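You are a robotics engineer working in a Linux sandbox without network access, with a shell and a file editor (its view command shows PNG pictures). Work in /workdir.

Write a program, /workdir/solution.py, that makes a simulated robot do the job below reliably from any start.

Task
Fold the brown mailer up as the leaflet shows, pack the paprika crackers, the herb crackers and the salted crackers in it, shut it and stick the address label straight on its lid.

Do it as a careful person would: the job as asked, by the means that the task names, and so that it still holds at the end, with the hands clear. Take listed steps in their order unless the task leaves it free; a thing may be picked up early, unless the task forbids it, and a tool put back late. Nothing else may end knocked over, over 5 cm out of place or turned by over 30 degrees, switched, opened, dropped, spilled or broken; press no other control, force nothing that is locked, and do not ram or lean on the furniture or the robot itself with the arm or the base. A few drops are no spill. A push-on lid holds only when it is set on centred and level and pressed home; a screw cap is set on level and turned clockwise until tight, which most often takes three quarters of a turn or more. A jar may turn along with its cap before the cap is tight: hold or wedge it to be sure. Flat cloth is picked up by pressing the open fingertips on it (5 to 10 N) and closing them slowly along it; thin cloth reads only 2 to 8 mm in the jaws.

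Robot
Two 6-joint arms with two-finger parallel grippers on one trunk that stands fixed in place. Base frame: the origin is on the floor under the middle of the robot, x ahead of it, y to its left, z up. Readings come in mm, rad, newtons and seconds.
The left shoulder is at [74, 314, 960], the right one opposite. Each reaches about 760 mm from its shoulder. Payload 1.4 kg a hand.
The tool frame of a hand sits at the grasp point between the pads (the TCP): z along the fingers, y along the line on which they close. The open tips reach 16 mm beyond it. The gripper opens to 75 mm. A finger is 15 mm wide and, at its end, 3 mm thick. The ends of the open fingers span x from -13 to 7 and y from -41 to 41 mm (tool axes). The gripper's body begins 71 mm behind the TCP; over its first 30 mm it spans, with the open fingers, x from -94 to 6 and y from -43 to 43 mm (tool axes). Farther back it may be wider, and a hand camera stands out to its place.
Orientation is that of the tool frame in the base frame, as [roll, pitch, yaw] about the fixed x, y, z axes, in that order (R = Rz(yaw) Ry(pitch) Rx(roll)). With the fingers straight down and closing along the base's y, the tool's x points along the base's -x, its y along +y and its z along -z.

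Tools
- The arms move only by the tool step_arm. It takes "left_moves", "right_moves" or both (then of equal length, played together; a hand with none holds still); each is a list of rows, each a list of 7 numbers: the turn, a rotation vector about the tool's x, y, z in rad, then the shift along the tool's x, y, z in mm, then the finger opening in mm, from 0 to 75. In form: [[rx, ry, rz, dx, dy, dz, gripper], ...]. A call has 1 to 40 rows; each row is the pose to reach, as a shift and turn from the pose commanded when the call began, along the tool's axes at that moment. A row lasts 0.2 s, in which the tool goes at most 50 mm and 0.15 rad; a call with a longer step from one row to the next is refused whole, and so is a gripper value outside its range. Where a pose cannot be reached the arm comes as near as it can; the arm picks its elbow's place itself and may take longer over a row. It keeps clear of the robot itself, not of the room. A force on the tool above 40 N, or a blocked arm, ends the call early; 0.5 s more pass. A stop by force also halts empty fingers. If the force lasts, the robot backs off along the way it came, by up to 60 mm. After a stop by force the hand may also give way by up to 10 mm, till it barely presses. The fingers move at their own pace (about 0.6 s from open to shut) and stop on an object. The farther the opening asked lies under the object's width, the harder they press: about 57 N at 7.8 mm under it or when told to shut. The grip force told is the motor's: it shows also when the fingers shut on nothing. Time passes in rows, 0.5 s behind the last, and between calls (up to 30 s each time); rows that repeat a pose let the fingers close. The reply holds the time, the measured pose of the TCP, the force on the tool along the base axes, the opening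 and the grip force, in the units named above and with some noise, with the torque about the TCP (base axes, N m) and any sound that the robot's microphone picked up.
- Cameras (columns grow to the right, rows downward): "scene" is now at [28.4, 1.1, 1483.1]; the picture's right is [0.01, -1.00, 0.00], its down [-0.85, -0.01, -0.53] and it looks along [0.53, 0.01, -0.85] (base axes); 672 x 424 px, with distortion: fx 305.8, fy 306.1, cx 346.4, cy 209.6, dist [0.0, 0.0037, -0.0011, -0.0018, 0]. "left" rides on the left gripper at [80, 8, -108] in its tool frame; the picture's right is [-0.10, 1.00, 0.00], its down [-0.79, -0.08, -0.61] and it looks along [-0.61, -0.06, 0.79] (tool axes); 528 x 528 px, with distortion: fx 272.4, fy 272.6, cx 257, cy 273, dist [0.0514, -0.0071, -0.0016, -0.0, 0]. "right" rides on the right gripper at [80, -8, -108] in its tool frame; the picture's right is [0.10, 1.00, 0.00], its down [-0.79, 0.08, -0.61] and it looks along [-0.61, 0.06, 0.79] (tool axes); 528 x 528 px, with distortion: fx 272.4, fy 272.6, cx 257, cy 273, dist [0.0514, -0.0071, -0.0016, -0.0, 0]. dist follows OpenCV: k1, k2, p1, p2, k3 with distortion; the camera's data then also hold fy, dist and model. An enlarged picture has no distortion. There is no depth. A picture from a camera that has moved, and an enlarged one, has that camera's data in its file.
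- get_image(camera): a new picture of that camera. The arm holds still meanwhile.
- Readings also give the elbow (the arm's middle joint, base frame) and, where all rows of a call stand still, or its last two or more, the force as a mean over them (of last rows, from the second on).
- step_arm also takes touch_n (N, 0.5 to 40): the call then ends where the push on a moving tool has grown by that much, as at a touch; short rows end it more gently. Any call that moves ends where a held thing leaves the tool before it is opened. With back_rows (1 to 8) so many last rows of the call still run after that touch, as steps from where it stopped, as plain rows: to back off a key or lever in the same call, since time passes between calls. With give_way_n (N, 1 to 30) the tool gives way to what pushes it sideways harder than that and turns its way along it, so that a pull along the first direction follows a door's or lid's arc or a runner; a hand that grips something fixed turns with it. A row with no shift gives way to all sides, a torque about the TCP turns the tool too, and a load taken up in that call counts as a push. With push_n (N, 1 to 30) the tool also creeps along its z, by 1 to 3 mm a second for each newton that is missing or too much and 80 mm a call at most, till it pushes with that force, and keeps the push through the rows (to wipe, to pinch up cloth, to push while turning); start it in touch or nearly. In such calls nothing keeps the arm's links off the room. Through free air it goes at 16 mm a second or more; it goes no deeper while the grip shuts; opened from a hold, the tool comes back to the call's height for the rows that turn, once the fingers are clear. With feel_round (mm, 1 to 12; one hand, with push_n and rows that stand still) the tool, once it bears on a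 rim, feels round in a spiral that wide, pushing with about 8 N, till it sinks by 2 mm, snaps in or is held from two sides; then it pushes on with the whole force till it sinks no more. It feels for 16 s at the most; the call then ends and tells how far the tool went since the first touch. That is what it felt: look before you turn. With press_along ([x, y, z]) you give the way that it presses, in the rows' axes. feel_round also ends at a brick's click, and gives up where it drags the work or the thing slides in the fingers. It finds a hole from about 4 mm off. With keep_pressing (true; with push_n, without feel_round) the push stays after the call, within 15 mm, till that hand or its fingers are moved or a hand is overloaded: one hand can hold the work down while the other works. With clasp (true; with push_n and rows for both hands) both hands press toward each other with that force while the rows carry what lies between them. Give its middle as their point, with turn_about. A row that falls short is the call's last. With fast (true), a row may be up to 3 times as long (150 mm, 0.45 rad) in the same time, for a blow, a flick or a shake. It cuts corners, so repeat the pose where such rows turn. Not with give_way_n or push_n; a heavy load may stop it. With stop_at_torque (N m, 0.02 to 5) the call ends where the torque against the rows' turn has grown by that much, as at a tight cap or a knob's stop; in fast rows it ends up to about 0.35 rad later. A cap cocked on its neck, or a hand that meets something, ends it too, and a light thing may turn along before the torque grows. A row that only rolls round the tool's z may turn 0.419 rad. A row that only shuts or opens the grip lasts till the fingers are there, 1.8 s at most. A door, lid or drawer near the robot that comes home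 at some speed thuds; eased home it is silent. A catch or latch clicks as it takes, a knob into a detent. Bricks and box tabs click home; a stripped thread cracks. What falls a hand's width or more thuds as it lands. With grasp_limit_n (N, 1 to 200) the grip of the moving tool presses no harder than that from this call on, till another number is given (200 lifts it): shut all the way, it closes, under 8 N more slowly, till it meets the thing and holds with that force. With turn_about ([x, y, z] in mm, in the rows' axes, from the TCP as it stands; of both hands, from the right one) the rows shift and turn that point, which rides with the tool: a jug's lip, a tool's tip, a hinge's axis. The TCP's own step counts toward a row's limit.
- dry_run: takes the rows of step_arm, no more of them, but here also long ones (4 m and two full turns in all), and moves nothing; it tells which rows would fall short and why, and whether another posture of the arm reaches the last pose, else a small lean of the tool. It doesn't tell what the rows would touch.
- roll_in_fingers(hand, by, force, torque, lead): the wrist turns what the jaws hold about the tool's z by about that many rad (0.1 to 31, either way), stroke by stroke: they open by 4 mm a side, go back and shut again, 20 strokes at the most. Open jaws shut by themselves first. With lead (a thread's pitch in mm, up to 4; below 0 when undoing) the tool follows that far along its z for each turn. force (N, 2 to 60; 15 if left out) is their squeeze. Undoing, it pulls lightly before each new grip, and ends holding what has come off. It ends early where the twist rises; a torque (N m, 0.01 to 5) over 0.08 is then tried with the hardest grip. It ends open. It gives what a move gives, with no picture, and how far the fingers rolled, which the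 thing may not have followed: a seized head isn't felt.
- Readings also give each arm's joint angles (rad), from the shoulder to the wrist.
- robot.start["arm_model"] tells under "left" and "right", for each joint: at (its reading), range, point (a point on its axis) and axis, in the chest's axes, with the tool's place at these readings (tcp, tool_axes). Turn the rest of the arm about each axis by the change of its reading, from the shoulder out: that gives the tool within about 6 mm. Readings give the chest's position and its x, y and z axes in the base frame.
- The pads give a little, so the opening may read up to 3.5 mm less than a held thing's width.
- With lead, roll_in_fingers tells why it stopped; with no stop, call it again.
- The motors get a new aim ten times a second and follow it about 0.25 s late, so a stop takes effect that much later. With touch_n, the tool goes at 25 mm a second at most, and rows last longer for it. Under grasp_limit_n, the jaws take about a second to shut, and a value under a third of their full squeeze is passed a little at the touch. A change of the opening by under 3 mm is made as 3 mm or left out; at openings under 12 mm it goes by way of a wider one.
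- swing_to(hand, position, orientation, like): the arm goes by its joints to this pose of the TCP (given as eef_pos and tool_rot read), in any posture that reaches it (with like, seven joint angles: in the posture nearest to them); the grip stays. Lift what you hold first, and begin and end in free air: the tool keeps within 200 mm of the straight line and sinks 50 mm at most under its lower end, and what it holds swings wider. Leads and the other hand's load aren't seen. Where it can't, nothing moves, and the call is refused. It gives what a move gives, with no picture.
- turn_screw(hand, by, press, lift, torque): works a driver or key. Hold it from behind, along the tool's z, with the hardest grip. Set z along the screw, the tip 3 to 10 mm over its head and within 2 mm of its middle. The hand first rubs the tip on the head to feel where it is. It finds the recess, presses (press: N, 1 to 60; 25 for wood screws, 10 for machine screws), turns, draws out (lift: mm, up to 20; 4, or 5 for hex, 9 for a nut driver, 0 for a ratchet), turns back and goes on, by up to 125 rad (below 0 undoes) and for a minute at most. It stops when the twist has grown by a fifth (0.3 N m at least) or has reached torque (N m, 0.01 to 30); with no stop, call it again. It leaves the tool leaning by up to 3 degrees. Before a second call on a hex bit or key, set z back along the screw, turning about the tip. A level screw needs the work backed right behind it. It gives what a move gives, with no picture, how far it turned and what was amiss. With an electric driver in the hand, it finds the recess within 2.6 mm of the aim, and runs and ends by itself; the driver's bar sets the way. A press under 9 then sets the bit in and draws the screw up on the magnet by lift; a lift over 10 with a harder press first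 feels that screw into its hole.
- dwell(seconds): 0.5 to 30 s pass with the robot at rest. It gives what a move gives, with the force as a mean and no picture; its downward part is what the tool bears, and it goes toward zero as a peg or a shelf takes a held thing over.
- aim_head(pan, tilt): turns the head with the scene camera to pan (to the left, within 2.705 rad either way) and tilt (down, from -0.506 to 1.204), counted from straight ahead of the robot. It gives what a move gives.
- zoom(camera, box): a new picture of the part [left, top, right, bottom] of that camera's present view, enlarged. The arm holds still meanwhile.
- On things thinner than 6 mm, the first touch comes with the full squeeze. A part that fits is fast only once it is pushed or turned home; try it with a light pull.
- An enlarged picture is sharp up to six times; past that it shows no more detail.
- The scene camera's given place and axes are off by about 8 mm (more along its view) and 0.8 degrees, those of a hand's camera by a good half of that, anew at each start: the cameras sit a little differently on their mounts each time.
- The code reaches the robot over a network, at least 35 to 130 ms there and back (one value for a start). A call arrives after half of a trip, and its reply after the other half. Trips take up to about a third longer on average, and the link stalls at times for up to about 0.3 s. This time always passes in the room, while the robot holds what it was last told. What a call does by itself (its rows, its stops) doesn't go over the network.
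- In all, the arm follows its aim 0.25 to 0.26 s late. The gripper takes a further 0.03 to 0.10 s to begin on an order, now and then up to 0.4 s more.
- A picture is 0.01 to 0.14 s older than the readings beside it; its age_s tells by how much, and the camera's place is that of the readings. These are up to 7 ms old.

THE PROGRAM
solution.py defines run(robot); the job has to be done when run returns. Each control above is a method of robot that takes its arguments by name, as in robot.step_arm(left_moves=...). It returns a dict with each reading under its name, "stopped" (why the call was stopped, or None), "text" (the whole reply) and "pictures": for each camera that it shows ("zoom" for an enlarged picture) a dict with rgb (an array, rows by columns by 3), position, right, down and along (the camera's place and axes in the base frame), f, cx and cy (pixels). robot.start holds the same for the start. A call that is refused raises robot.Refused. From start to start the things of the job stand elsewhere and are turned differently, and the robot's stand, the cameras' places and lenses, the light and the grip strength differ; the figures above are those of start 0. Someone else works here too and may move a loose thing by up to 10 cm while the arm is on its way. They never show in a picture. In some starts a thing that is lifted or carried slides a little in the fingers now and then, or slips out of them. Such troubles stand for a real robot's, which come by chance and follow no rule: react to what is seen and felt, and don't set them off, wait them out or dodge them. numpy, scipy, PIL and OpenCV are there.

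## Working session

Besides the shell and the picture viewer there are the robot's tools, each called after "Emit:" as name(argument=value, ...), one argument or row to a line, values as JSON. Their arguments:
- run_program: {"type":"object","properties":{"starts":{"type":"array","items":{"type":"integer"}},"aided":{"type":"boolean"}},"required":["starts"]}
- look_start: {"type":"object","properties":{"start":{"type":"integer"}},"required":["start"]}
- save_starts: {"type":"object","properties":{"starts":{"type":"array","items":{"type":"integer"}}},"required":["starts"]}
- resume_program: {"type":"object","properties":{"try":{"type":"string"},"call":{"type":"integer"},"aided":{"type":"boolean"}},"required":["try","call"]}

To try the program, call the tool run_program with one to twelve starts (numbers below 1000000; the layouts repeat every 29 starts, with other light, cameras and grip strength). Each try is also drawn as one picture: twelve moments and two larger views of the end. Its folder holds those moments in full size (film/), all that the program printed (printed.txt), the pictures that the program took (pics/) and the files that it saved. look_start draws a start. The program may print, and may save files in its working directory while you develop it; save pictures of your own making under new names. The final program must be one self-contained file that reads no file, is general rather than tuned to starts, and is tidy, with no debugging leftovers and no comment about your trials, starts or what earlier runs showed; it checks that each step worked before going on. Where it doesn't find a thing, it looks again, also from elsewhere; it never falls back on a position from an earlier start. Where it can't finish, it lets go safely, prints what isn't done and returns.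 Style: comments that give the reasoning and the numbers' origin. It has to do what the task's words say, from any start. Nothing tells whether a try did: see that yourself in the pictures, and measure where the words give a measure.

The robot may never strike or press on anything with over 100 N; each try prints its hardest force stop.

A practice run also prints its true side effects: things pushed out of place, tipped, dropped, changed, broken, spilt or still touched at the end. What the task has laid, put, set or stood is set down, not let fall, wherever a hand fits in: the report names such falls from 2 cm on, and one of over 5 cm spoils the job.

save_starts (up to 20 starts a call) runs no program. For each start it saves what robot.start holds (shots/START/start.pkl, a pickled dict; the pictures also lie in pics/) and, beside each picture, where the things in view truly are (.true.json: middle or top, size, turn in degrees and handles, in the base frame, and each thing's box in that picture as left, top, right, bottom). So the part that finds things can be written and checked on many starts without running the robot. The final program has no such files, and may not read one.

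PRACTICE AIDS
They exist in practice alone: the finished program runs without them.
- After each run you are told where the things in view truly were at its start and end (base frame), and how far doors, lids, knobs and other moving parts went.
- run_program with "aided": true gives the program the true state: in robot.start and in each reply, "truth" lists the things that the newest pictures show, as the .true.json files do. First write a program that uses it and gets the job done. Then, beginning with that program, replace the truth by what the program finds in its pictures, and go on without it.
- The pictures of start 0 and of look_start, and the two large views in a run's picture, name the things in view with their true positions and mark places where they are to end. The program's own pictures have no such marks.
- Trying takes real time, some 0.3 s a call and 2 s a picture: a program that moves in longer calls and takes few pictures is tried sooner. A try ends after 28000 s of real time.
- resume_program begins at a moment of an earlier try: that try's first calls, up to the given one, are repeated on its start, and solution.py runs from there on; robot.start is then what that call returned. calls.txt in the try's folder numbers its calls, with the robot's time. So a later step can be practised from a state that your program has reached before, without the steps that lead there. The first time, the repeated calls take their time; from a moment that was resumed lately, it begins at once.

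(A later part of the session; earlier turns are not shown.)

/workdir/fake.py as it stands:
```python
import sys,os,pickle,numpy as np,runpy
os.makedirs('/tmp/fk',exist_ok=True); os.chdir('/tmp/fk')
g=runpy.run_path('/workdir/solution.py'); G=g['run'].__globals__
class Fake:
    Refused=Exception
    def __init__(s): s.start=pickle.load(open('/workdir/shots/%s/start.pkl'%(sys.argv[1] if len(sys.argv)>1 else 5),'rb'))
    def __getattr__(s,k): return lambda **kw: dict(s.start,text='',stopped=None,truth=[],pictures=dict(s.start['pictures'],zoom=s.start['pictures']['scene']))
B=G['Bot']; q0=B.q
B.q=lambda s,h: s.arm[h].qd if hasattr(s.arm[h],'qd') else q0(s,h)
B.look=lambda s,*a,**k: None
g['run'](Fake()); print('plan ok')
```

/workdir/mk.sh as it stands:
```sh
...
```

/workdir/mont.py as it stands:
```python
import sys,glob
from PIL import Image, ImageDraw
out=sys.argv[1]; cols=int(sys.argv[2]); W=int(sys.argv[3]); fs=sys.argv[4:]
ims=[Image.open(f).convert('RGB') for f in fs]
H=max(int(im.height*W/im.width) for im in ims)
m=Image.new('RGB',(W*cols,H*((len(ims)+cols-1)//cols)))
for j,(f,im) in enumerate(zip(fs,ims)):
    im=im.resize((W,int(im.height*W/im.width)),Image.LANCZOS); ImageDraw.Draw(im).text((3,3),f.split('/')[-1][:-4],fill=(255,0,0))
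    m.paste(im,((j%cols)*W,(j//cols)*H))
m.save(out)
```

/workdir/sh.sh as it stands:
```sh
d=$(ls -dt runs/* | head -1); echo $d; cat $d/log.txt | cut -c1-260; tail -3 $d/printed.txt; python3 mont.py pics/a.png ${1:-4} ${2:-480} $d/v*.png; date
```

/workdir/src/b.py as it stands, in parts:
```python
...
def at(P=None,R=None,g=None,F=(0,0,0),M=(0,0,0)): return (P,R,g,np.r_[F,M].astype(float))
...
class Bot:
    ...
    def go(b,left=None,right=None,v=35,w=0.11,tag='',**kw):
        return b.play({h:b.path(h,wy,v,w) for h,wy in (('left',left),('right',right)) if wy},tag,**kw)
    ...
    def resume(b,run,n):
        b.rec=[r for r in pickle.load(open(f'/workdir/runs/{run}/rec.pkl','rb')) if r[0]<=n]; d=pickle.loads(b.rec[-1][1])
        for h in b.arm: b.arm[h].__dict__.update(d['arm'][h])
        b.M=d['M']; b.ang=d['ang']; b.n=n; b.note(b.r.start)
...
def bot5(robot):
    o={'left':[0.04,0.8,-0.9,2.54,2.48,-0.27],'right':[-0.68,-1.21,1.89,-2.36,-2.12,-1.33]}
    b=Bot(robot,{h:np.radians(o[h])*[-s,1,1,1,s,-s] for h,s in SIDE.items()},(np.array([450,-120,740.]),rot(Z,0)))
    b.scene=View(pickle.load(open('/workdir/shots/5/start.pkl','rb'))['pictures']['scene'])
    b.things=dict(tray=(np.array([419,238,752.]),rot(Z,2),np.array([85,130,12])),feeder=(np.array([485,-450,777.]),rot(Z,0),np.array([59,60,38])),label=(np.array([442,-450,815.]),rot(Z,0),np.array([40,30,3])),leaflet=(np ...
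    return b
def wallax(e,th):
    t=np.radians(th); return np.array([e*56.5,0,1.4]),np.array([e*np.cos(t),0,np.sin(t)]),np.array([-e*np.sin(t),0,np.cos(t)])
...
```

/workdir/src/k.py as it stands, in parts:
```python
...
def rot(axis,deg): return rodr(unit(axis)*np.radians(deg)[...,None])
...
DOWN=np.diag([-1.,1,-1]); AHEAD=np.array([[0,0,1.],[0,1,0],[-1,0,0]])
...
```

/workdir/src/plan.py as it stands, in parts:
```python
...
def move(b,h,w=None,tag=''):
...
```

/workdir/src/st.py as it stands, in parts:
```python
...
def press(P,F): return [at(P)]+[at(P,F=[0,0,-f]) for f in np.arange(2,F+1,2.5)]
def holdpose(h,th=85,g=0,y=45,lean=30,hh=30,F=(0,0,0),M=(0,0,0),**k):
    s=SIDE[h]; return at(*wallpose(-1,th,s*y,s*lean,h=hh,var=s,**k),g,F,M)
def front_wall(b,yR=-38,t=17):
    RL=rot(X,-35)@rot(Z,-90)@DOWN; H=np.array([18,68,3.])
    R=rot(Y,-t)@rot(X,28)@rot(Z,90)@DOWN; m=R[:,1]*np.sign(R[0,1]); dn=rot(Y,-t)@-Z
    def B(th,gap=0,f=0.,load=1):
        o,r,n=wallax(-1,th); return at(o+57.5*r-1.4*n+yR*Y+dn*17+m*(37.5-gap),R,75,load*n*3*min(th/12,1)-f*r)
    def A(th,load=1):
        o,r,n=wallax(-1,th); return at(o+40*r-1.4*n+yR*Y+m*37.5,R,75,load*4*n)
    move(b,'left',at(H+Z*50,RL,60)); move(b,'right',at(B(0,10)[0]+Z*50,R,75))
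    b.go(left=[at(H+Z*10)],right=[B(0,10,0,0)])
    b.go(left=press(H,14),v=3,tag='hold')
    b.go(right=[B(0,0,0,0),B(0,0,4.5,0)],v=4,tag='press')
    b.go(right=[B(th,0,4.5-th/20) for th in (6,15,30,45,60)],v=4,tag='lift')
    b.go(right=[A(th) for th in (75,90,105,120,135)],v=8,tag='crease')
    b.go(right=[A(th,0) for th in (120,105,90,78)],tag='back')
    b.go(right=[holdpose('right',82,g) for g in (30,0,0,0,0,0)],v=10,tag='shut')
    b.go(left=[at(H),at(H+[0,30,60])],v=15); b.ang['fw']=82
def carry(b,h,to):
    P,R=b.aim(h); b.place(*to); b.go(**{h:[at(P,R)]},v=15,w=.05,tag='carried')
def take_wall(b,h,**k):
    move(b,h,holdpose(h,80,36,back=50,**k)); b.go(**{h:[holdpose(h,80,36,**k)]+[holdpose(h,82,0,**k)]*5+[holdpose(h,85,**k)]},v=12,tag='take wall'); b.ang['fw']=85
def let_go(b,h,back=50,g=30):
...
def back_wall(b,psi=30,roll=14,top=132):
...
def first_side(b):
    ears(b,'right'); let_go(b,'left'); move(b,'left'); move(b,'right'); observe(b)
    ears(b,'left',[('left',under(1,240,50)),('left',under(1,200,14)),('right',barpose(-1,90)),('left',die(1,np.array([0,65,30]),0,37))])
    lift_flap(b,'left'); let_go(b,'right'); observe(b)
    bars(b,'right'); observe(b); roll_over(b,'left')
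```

Emit:
run_program(
  starts=[5],
  aided=true,
)

```text
start 5: the program crashed; ended at 44 s after 20 calls; force stops 0; side effects: none; picture: runs/040_start5/film.png
truly, at the start (base frame, mm): brown mailer middle [450.0, -120.0, 741.0], turned -90.0 degrees; paprika crackers middle [415.0, 313.0, 753.0], turned -174.0 degrees; brown mailer inside top [454.0, -120.0, 743.0], turned -90.0 degrees; herb crackers middle [419.0, 238.0, 753.0], turned 179.0 degrees; salted crackers middle [422.0, 163.0, 753.0], turned -175.0 degrees; address label middle [442.0, -450.0, 815.0], turned -90.0 degrees; brown mailer right front ear middle [366.0, -240.0, 741.0], turned to -0.0 degrees (shut 90.0, open 0.0); brown mailer front wall middle [365.0, -120.0, 741.0], turned to 0.0 degrees (shut 90.0, open 0.0); brown mailer right outer wall middle [450.0, -248.0, 741.0], turned to -0.0 degrees (shut 90.0, open 0.0); brown mailer right wall top middle [450.0, -280.0, 741.0], turned to 0.0 degrees (shut 90.0, open 0.0); brown mailer right inner wall middle [450.0, -312.0, 741.0], turned to 0.0 degrees (shut 90.0, open 0.0); brown mailer left front ear middle [366.0, 0.0, 741.0], turned to -0.0 degrees (shut 90.0, open 0.0); brown mailer right back ear middle [534.0, -240.0, 741.0], turned to 0.0 degrees (shut 90.0, open 0.0); brown mailer back wall middle [536.0, -120.0, 741.0], turned to -0.0 degrees (shut 90.0, open 0.0); brown mailer left outer wall middle [450.0, 8.0, 741.0], turned to -0.0 degrees (shut 90.0, open 0.0); brown mailer left wall top middle [450.0, 40.0, 741.0], turned to 0.0 degrees (shut 90.0, open 0.0)
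truly, at the end (base frame, mm): brown mailer middle [386.0, -120.0, 741.0], turned -87.0 degrees; paprika crackers middle [415.0, 313.0, 753.0], turned -175.0 degrees; brown mailer inside top [390.0, -120.0, 743.0], turned -87.0 degrees; herb crackers middle [419.0, 238.0, 753.0], turned 178.0 degrees; salted crackers middle [422.0, 163.0, 753.0], turned -176.0 degrees; brown mailer left outer wall middle [380.0, 7.0, 742.0], turned to 0.5 degrees (shut 90.0, open 0.0); brown mailer right front ear middle [308.0, -244.0, 743.0], turned to 0.0 degrees (shut 90.0, open 0.0); brown mailer left wall top middle [378.0, 39.0, 742.0], turned to 0.0 degrees (shut 90.0, open 0.0); brown mailer left back ear middle [464.0, 3.0, 742.0], turned to 0.6 degrees (shut 90.0, open 0.0); brown mailer right outer wall middle [393.0, -248.0, 742.0], turned to 0.1 degrees (shut 90.0, open 0.0); brown mailer left inner wall middle [377.0, 71.0, 742.0], turned to 0.1 degrees (shut 90.0, open 0.0); brown mailer right wall top middle [394.0, -280.0, 742.0], turned to -0.0 degrees (shut 90.0, open 0.0); brown mailer left front ear middle [296.0, -5.0, 743.0], turned to 0.0 degrees (shut 90.0, open 0.0); brown mailer front wall middle [301.0, -125.0, 743.0], turned to 2.3 degrees (shut 90.0, open 0.0); brown mailer right inner wall middle [396.0, -312.0, 742.0], turned to 0.0 degrees (shut 90.0, open 0.0); brown mailer back wall middle [472.0, -116.0, 741.0], turned to 0.0 degrees (shut 90.0, open 0.0)
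truly, parts that move: brown mailer right front ear turns from 90 (shut) to 0 (open) degrees: -0 at the start, -0 to -0 on the way, 0 at the end; brown mailer front wall turns from 90 (shut) to 0 (open) degrees: 0 at the start, 0 to 2.3 on the way, 2.3 at the end; brown mailer right outer wall turns from 90 (shut) to 0 (open) degrees: -0 at the start, -0 to 0.1 on the way, 0.1 at the end; brown mailer right wall top turns from 90 (shut) to 0 (open) degrees: 0 at the start, 0 to 0 on the way, -0 at the end; brown mailer right inner wall turns from 90 (shut) to 0 (open) degrees: 0 at the start, 0 to 0 on the way, 0 at the end; brown mailer left front ear turns from 90 (shut) to 0 (open) degrees: -0 at the start, -0 to -0 on the way, 0 at the end; brown mailer right back ear turns from 90 (shut) to 0 (open) degrees: 0 at the start, 0 to 0 on the way, 0 at the end; brown mailer back wall turns from 90 (shut) to 0 (open) degrees: -0 at the start, -0 to -0 on the way, 0 at the end
Traceback (most recent call last):
  File "solution.py", line 416, in run
    front_wall(b); back_wall(b); first_side(b)
                   ~~~~~~~~~^^^
  File "solution.py", line 354, in back_wall
    move(b,'left',ep(1,0,56,back=60)); b.go(left=[ep(1,0,56)],v=12,tag='fork'); b.look('fork',cam='left')
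    ~~~~^^^^^^^^^^^^^^^^^^^^^^^^^^^^^
  File "solution.py", line 276, in move
    a=b.arm[h]; s=a.s; q0=a.qd+a.off; q1=parkq(s) if w is None else b.solve(h,np.asarray(w[0],float),w[1])+a.off; g=a.g if w is None or w[2] is None else w[2]
                                                                    ~~~~~~~^^^^^^^^^^^^^^^^^^^^^^^^^^^^^^^
  File "solution.py", line 147, in solve
    if sl<0.01: raise RuntimeError(f'unreachable {h} {P} {np.degrees(q)}')
                ^^^^^^^^^^^^^^^^^^^^^^^^^^^^^^^^^^^^^^^^^^^^^^^^^^^^^^^^^^
RuntimeError: unreachable left [116.4 156.7  86.8] [-12.1  94.8 -76.2 120.  -68.8  36.5]
```

```bash
cd /workdir && bash sh.sh 4 480 | grep -v ^route
```

```text
runs/040_start5
4 touch t=10 l err [ 1.7 -2.5 -1.1] [-0.4 -0.5 -0. ] F [ 3 -2  2] M [-1 -3 -1] g 0.0
4 touch t=10 r err [ 4.3 -1.8  0.4] [-0.2 -1.   0.2] F [1 1 2] M [ 7 -9  0] g 0.0
        box [0 0 1] yaw 0 tilt 0
5 push t=12 l err [ 3.   1.2 -1.2] [ 0.3 -0.9  0.1] F [ 3 -1  1] M [ 0 -4  1] g 0.0
5 push t=12 r err [ 1.3 -0.4 -0.4] [-0.1 -0.3  0.2] F [2 1 1] M [-2 -4  0] g 0.0
        box [6 2 2] yaw -1 tilt 0
7 rebase [ 377. -118.  740.] -1.0
11 hold t=25 l err [-3.5  2.5 -2.2] [ 0.8  0.5 -0.2] F [ 0  2 17] M [ -3 -22   5] g 59.5
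        box [2 0 1] yaw -1 tilt 0
12 press t=27 r err [4.1 0.3 3.4] [ 0.1 -0.9 -0.1] F [-4 -2 -1] M [2 4 8] g 75.0
        box [3 0 1] yaw 0 tilt 0
13 lift t=31 r err [30.   5.5 18. ] [ 1.2 -6.8 -0.6] F [0 0 0] M [-1 -5 -1] g 74.6
        box [10 -3  1] yaw 3 tilt 0 fw=2 lbe=1 low=1
14 crease t=34 r err [14.  -2.3  2.6] [-0.7 -3.  -0.4] F [-2  0  0] M [ 2 -3 -4] g 74.6
        box [10 -3  1] yaw 3 tilt 0 fw=2 lbe=1 low=1
15 back t=35 r err [ 0.6 -1.2  0.2] [ 0.1  0.1 -0.1] F [1 0 0] M [1 2 2] g 74.6
        box [10 -3  1] yaw 3 tilt 0 fw=2 lbe=1 low=1
16 shut t=38 r err [-4.6 -1.3 -2.5] [-0.5  0.7 -0. ] F [0 0 0] M [ 2 -3 -1] g 0.0
        box [10 -3  1] yaw 3 tilt 0 fw=2 lbe=1 low=1
place [ 380. -138.   15.] ik0=77 ik1=35 gap3=18 gap4=85 gap5=45
18 carried t=43 r err [-0.9 -0.4 -0.8] [-0.1  0.1  0.2] F [0 0 1] M [-1  2  1] g 0.0
        box [10 16  1] yaw 3 tilt 0 fw=2 lbe=1
19 rebase [ 386. -120.  740.] 3.0
20 roll t=44 r err [-1.5 -0.6 -1.5] [-0.2  0.1  0. ] F [ 0  0 -1] M [ 0 -2 -4] g 0.0
        box [0 0 1] yaw 3 tilt 0 fw=2 lbe=1
    if sl<0.01: raise RuntimeError(f'unreachable {h} {P} {np.degrees(q)}')
                ^^^^^^^^^^^^^^^^^^^^^^^^^^^^^^^^^^^^^^^^^^^^^^^^^^^^^^^^^^
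RuntimeError: unreachable left [116.4 156.7  86.8] [-12.1  94.8 -76.2 120.  -68.8  36.5]
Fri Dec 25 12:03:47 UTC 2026Traceback (most recent call last):
  File "/workdir/mont.py", line 4, in <module>
    ims=[Image.open(f).convert('RGB') for f in fs]
         ~~~~~~~~~~^^^
    fp = builtins.open(filename, "rb")
FileNotFoundError: [Errno 2] No such file or directory: 'runs/040_start5/v*.png'
```

View /workdir/runs/040_start5/film.png

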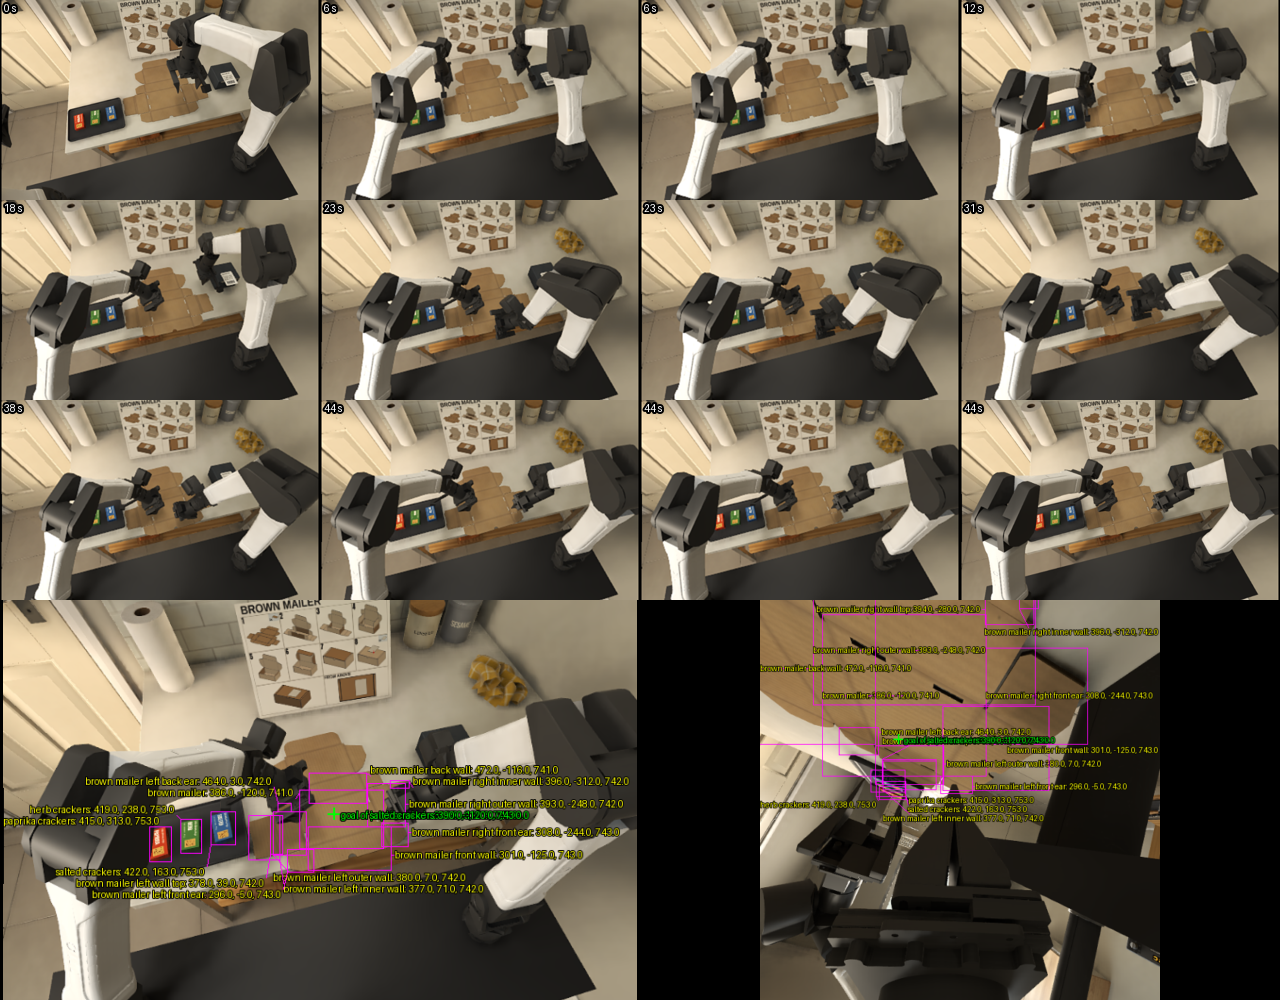

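```bash
cd /workdir && head -24 runs/029_start5/log.txt | cut -c1-150; cat runs/040_start5/calls.txt | cut -c1-100 | sed -n 9,16p
```

```text
5 touch t=7 l err [ 2.3 -0.  -1.3] [-0.2 -0.5  0.1] F [2 0 2] M [-1 -4  3] g 0.0
5 touch t=7 r err [5.  0.9 0.7] [ 0.1 -1.1 -0.1] F [3 0 2] M [-2 -5  6] g 0.0
        box [0 0 1] yaw 0 tilt 0
6 push t=9 l err [ 1.3  2.5 -0.9] [ 0.7 -0.4  0.1] F [ 2 -1  1] M [ 0 -4  3] g 0.0
6 push t=9 r err [ 1.9  0.3 -0.2] [ 0.1 -0.6 -0.2] F [3 1 1] M [-2 -2  1] g 0.0
        box [6 2 1] yaw -1 tilt 0
7 rebase [ 375. -118.  740.] -1.0
9  t=15 l err [-1.1  0.9  1.1] [ 0.4  0.3 -0.1] F [0 0 0] M [-1  3  0] g 60.1 stopped in row 2 (right hand): the force on the tool passed its limit at
9  t=15 r err [-0.6 -1.8  2.2] [-0.1 -0.1 -0.2] F [0 1 0] M [ 3 -1 -1] g 74.8 stopped in row 2 (right hand): the force on the tool passed its limit at
10 hold t=16 l err [-4.2  7.2 -1.4] [ 2.1  1.  -0.1] F [-5  3 16] M [ -1 -40   3] g 59.7
        box [1 0 1] yaw -1 tilt 0
11 press t=18 r err [ 6.5 -2.1  2.5] [-0.6 -1.4 -0.2] F [-3 -1  1] M [-5  5  1] g 75.0
        box [6 0 2] yaw 0 tilt 0
12 lift6 t=18 r err [ 8.  -2.9  2.8] [-1.1 -1.4 -0.2] F [-2 -2 -1] M [-4  3  7] g 75.0
        box [ 7 -1  2] yaw 1 tilt 0 fw=6
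13 lift15 t=20 r err [ 7.3 -3.2  2.8] [-1.  -1.7 -0.2] F [-3 -1 -4] M [-7 -8  6] g 75.0
        box [ 7 -1  2] yaw 1 tilt 0 fw=11
14 lift30 t=21 r err [ 4.5 -4.9  0.9] [-1.5 -0.9 -0.4] F [-3 -2 -4] M [-7 -7  2] g 75.0
        box [10 -2  3] yaw 2 tilt 1 bw=1 fw=16 lbe=1 low=1
15 lift45 t=22 r err [ 4.1 -7.6 -1.1] [-2.  -0.9 -0.3] F [-3 -1 -4] M [-8 -4  8] g 75.0
        box [14 -3  5] yaw 4 tilt 2 bw=1 fw=25 lbe=2 low=2
16 narrow t=25 r err [19.3 -8.1  6. ] [-2.2 -4.  -1.8] F [-1 -1 -3] M [-6  5  5] g 16.6
        box [24 -1  2] yaw 7 tilt 0 fw=54 lbe=1 low=1
17 shut t=27 r err [14.2 -6.3  4.8] [-2.8 -4.1  1.2] F [ 1 -1  2] M [-44 -46  38] g 2.9
9 21.8 s step_arm
10 22.8 s step_arm
11 25.4 s step_arm
12 26.9 s step_arm
13 30.9 s step_arm
14 33.6 s step_arm
15 35.0 s step_arm
16 38.0 s step_arm
```

```bash
cd /workdir && python3 - <<'E'
s=open('/workdir/src/st.py').read()
i=s.index('def front_wall'); j=s.index('def carry')
s=s[:i]+'''def front_wall(b,yR=-38,t=17):
    RL=rot(X,-40)@rot(Z,-90)@DOWN; H=np.array([14,45,3.])
    R=rot(Y,-t)@rot(X,28)@rot(Z,90)@DOWN; m=R[:,1]*np.sign(R[0,1]); dn=rot(Y,-t)@-Z
    def B(th,f=0.,gap=0):
        o,r,n=wallax(-1,th); return at(o+57.5*r-1.4*n+yR*Y+dn*24+m*(37.5-gap),R,75,n*3.5*min(th/12,1)-f*r)
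    def A(th,load=1):
        o,r,n=wallax(-1,th); return at(o+40*r-1.4*n+yR*Y+m*37.5,R,75,load*4.5*n)
    L=lambda f: at(F=[-f,0,-15])
    move(b,'left',at(H+Z*50,RL,50)); move(b,'right',at(B(0,0,12)[0]-dn*55,R,75))
    b.go(left=[at(H+Z*10)],right=[B(0,0,12)],v=15)
    b.go(left=press(H,15),v=3,tag='hold')
    b.go(right=[B(0),B(0,2),B(0,4),B(0,6),B(0,7)],left=[L(f) for f in (0,0,0,0,1,2,3)],v=4,tag='press')
    b.go(right=[B(th,f) for th,f in ((4,7),(8,7),(14,6.5))],v=4,tag='lift')
    b.go(right=[B(th,f) for th,f in ((22,5.5),(30,4.5))],v=4,tag='lift')
    b.go(right=[B(th,f) for th,f in ((45,2.5),(60,1))],left=[L(2)],v=5,tag='lift')
    b.go(right=[A(th) for th in (75,90,105,120,135)],v=8,tag='crease')
    b.go(right=[A(th,0) for th in (120,105,90,78)],left=[L(0)],tag='back')
    b.go(right=[holdpose('right',82,g) for g in (30,0,0,0,0,0)],v=10,tag='shut')
    b.go(left=[at(H),at(H+[0,30,60])],v=15); b.ang['fw']=82
'''+s[j:]
open('/workdir/src/st.py','w').write(s)
E
cat > src/e14.py <<'E'
def run(robot):
    b=bot5(robot); b.resume('040_start5',7)
    front_wall(b); back_wall(b); first_side(b)
E
bash mk.sh e14
```

```text
plan ok
13 lift t=0 r  75.0 ARMS 11@4/6
place [ 380. -138.   15.] ik0=77 ik1=35 gap3=18 gap4=85 gap5=45
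plan 277.16309681048847 [[10.0, 10.0, 5.0, 0.0, -5.0, -15.0, -20.0, -20.0, -15.0, -15.0], [8.0, 8.0, 16.0, 24.0, 24.0, 16.0, 8.0, 0.0, 0.0, 0.0]]
place [ 360. -138.    0.] gap1=51 ik1=27 gap2=54 ik4=17
place [ 340. -158.    0.]
```

```bash
cd /workdir && ls && cat mk.sh sh.sh && wc -l src/*.py && cat src/k.py src/box.py
```

```text
cal1.py
cal2.py
calout.pkl
fake.py
id1.py
id2.py
id3.py
kin.py
mk.sh
mont.py
ov.py
pics
pr.py
rect.py
runs
s1.py
s2.py
s3.py
s4.py
s5.py
s6.py
s7.py
sh.sh
shots
solution.py
src
start0
cat src/k.py src/box.py src/vis0.py src/b.py src/plan.py src/st.py src/$1.py > solution.py
python3 fake.py $2 2>&1 | tail -4 | cut -c1-200; grep -E 'ARMS|BODY|TABLE|MOVE|place|plan' /tmp/fk/log.txt | sed 's/err.* g / /' 
d=$(ls -dt runs/* | head -1); echo $d; cat $d/log.txt | cut -c1-260; tail -3 $d/printed.txt; python3 mont.py pics/a.png ${1:-4} ${2:-480} $d/v*.png; date
  122 src/b.py
   37 src/box.py
   29 src/e1.py
    8 src/e10.py
   11 src/e11.py
   15 src/e12.py
    9 src/e13.py
    3 src/e14.py
   29 src/e2.py
   21 src/e3.py
   11 src/e4.py
   12 src/e5.py
   18 src/e6.py
   36 src/e7.py
    5 src/e8.py
   13 src/e9.py
   17 src/geo.py
   55 src/k.py
   51 src/lib0.py
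   29 src/lib1.py
  113 src/lib2.py
   56 src/plan.py
  114 src/st.py
  123 src/st_old.py
   31 src/vis0.py
  968 total
import numpy as np
import cv2
from scipy.spatial.transform import Rotation
from scipy.sparse.csgraph import dijkstra
np.set_printoptions(precision=1,suppress=True,linewidth=170)
X,Y,Z=np.eye(3)
SIDE={'left':1,'right':-1}
def unit(v):
    v=np.asarray(v,float); return v/np.linalg.norm(v,axis=-1,keepdims=True)
def rodr(v):
    v=np.asarray(v,float); return Rotation.from_rotvec(v.reshape(-1,3)).as_matrix().reshape(v.shape[:-1]+(3,3))
def logr(R):
    return Rotation.from_matrix(R.reshape(-1,3,3)).as_rotvec().reshape(R.shape[:-1])
def rot(axis,deg): return rodr(unit(axis)*np.radians(deg)[...,None])
def mv(R,v): return (R@np.asarray(v,float)[...,None])[...,0]
def frame(z,y):
    z,y=np.broadcast_arrays(unit(z),y); x=unit(np.cross(y,z)); return np.stack([x,np.cross(z,x),z],-1)
DOWN=np.diag([-1.,1,-1]); AHEAD=np.array([[0,0,1.],[0,1,0],[-1,0,0]])
UPPER,FORE,WRIST,HAND=264.,np.array([245.,0,60]),74.,np.array([44,0,166.3+16])
LOW=np.array([-2.5,-1.54,-1.535,-1.536,-1.536,-2.06]); HIGH=np.array([2.5,2.06,1.48,1.536,1.536,2.06])
def fk(s,q):
    """q: yaw, shoulder, elbow, wrist pitch, wrist yaw, roll; returns finger tip, R, joint points, joint axes"""
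    q=np.asarray(q,float); R0=rodr(Z*q[...,:1]); p0=np.array([60,300.*s,960])+0*R0[...,0]; p1=p0+20*R0[...,0]
    R1=R0@rodr(Y*q[...,1:2]); p2=p1+UPPER*R1[...,2]
    R2=R1@rodr(Y*q[...,2:3]); p3=p2+R2@FORE
    R3=R2@rodr(Y*q[...,3:4]); p4=p3+WRIST*R3[...,0]
    R=R3@rodr(Z*q[...,4:5])@rodr(X*q[...,5:6])@AHEAD
    return p4+R@HAND,R,np.stack([p0,p1,p2,p3,p4,p4],-2),np.stack([R0[...,2],R0[...,1],R0[...,1],R0[...,1],R3[...,2],R[...,2]],-2)
def ik(s,P,R):
    W=P-R@HAND-[60,300.*s,960]; R=np.broadcast_to(R,W.shape+(3,)); yaw=np.arctan2(W[...,1],W[...,0])
    L=rodr(-Z*yaw[...,None])@R; z=L[...,2]
    pitch=(np.arctan2(-z[...,2],z[...,0])+1.8)%(2*np.pi)-1.8; wy=np.arcsin(np.clip(z[...,1],-1,1))
    T=rodr(-Z*wy[...,None])@rodr(-Y*pitch[...,None])@L; roll=np.arctan2(T[...,2,1],T[...,1,1])
    u=np.hypot(W[...,0],W[...,1])-20-WRIST*np.cos(pitch); v=W[...,2]+WRIST*np.sin(pitch)
    d=np.hypot(u,v); f=np.linalg.norm(FORE); c=(d*d-UPPER**2-f*f)/(2*UPPER*f); bend=np.arccos(np.clip(c,-1,1))
    sh=np.arctan2(u,v)-np.arctan2(f*np.sin(bend),UPPER+f*np.cos(bend)); el=bend-np.arctan2(FORE[0],FORE[2])
    q=np.stack([yaw,sh,el,pitch-sh-el,wy,roll],-1)
    return q,np.minimum(np.minimum(q-LOW,HIGH-q).min(-1),np.minimum(bend-.3,(.98-c)*5))
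def to_robot(s,q): return np.array([-s*q[0],q[1],0,q[2]+np.pi/2,q[3],np.pi/2+s*q[4],-s*q[5]])
def from_robot(s,a): return np.array([-s*a[0],a[1],a[3]-np.pi/2,a[4],s*(a[5]-np.pi/2),-s*a[6]])
def _line(a,b,n): return list(np.linspace(a,b,n))
# x, y beyond the pad's face, z from the tip, radius
FINGER=np.array(_line((7,0,16,0),(7,0,-55,0),6)+[(-6,0,16,0),(-25,0,-8,0),(-47,0,-30,0),(-68,0,-48,0),(-94,0,-57,0)]
  +[(7,3,16,0),(-6,3,16,0),(7,4.5,1,0),(-15,4.5,4,0),(7,6.5,-14,0),(-30,6.5,-14,0),(7,15,-35,0),(-52,15,-35,0)]+_line((7,25,-55,0),(-94,25,-57,0),5))-[0,0,16,0]
PALM=np.array([(x,y,-79,9) for x in (-86,-65,-44,-23,-2) for y in (-37,-12,12,37)]+[(-44,0,z,30) for z in (-110,-135,-160,-185)]
  +[(x,0,-120,8) for x in (0,20,40,60)]+[(80,0,-112,14)],float)-[0,0,16,0]
def body(s,q,g):
    P,R,pts,axs=fk(s,q)
    f=FINGER+[0,g/2,0,0]; t=np.vstack([f,f*[1,-1,1,1],PALM]); w=pts[...,4,:]; up=axs[...,4,:]; j=pts[...,3,:]; e=pts[...,2,:]
    arm=np.stack([w+up*k for k in (47,70)]+[j+(w-j)*k for k in (0,.5)]+[j+(e-j)*k for k in (.12,.3,.5,.7,1)],-2)
    C=np.concatenate([P[...,None,:]+t[:,:3]@np.swapaxes(R,-1,-2),arm],-2)
    return C,np.r_[t[:,3],33,33,34,34,[40]*5]
def boxgap(C,r,c,half):
    d=np.abs(C-c)-half
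    return np.linalg.norm(np.maximum(d,0),axis=-1)+np.minimum(d.max(-1),0)-r
def _rect(x0,x1,y0,y1): return [(x0,y0),(x1,y0),(x1,y1),(x0,y1)]
PANELS={'base':(None,None,None,_rect(-56.5,56.5,-98.2,98.2)),
 'fw':('base',(-56.5,0),(-1,0),[(-56.5,95.5),(-114,95.5),(-114,10.5),(-108.6,9),(-104.9,5.2),(-103.5,0),(-104.9,-5.2),(-108.6,-9),(-114,-10.5),(-114,-95.5),(-56.5,-95.5)]),
 'bw':('base',(56.5,0),(1,0),_rect(56.5,114.5,-95.5,95.5)),
 'l':('bw',(114.5,0),(1,0),_rect(114.5,223.7,-87.7,87.7)),
 'tf':('l',(223.7,0),(1,0),[(223.7,-82.2),(254.5,-82.2),(262.5,-80.6),(269.3,-76),(273.9,-69.2),(275.5,-61),(275.5,61),(273.9,69.2),(269.3,76),(262.5,80.6),(254.5,82.2),(223.7,82.2)])}
for _n,_s in (('l',1),('r',-1)):
    _m=lambda pts,e=1:[(e*x,_s*y) for x,y in pts][::e*_s]
    for _w,_e in (('f',-1),('b',1)):
        PANELS[_n+_w+'e']=(_w+'w',(0,_s*94.8),(0,_s),_m([(59.3,94.8),(112,94.8),(110.3,123.4),(96.3,147.7),(62.8,147.7),(59.3,144.5)],_e))
    PANELS[_n+'ow']=('base',(0,_s*98.2),(0,_s),_m(_rect(-58,58,98.2,156.3)))
    PANELS[_n+'wt']=(_n+'ow',(0,_s*156.3),(0,_s),_m(_rect(-54,54,156.3,163)))
    PANELS[_n+'iw']=(_n+'wt',(0,_s*163),(0,_s),_m([(-53.5,163),(53.5,163),(50.8,219.6),(40.5,219.6),(38.5,222.5),(20,222.5),(18,219.6),(-18,219.6),(-20,222.5),(-38.5,222.5),(-40.5,219.6),(-50.8,219.6)]))
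    PANELS[_n+'lw']=('l',(0,_s*86),(0,_s),_m([(117,86),(217.2,86),(200.3,136.1),(163.5,136.1),(147.8,126.4),(131.3,113.3),(123.5,105),(117,96)]))
def fold(ang):
    """panel -> (R, t) taking flat mid-plane points (x, y, 0) to the mailer frame"""
    T={'base':(np.eye(3),1.4*Z)}
    for k,(par,h,d,_) in PANELS.items():
        if par:
            R0,t0=T[par]; h=np.array([*h,0.]); R=rot([d[1],-d[0],0],ang.get(k,0.)); T[k]=(R0@R,t0+R0@(h-R@h))
    return T
def _cloud(poly,step=7):
    poly=np.array(poly); P=[np.linspace(a,b,int(np.linalg.norm(b-a)/step)+1,endpoint=False) for a,b in zip(poly,np.roll(poly,-1,0))]
    lo,hi=poly.min(0),poly.max(0); c=poly.astype(np.float32)
    P.append(np.array([(x,y) for x in np.arange(lo[0]+7,hi[0]-3,14) for y in np.arange(lo[1]+7,hi[1]-3,14) if cv2.pointPolygonTest(c,(x,y),False)>0]).reshape(-1,2))
    P=np.vstack(P); return np.c_[P,0*P[:,0]]
CLOUD={k:_cloud(v[3]) for k,v in PANELS.items()}
def cloud(ang,skip=()):
    return np.vstack([CLOUD[k]@R.T+t for k,(R,t) in fold(ang).items() if k not in skip])
def handgap(P,R,g,pts):
    """distance (roughly) from points to the hand whose finger tips' middle is at P"""
    L=((pts-P[...,None,:])@R).astype(np.float32); x,y,z=L[...,0],np.abs(L[...,1]),L[...,2]; t=y-g/2; mx=lambda *a: np.max(np.broadcast_arrays(*a),0)
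    low=mx(-t,z,-46-z,x-7,(-x-6)*.746+z*.665,(t-3)*.98+z*.2)
    high=mx(-t,z+46,-87-z,x-7,-x-95,(-x-47)*.5+(z+46)*.867,t-25,(t-13)*.9+(z+46)*.43)
    rail=mx(x-7,-x-95,y-46,z+87,-104-z); motor=mx(np.hypot(x+44,y)-30,z+104,-215-z)
    cam=mx(np.abs(x-80)-15,y-22,np.abs(z+124)-16); stem=mx(x-70,-x-15,y-9,np.abs(z+136)-8)
    return np.min([low,high,rail,motor,cam,stem],0).min(-1)
```

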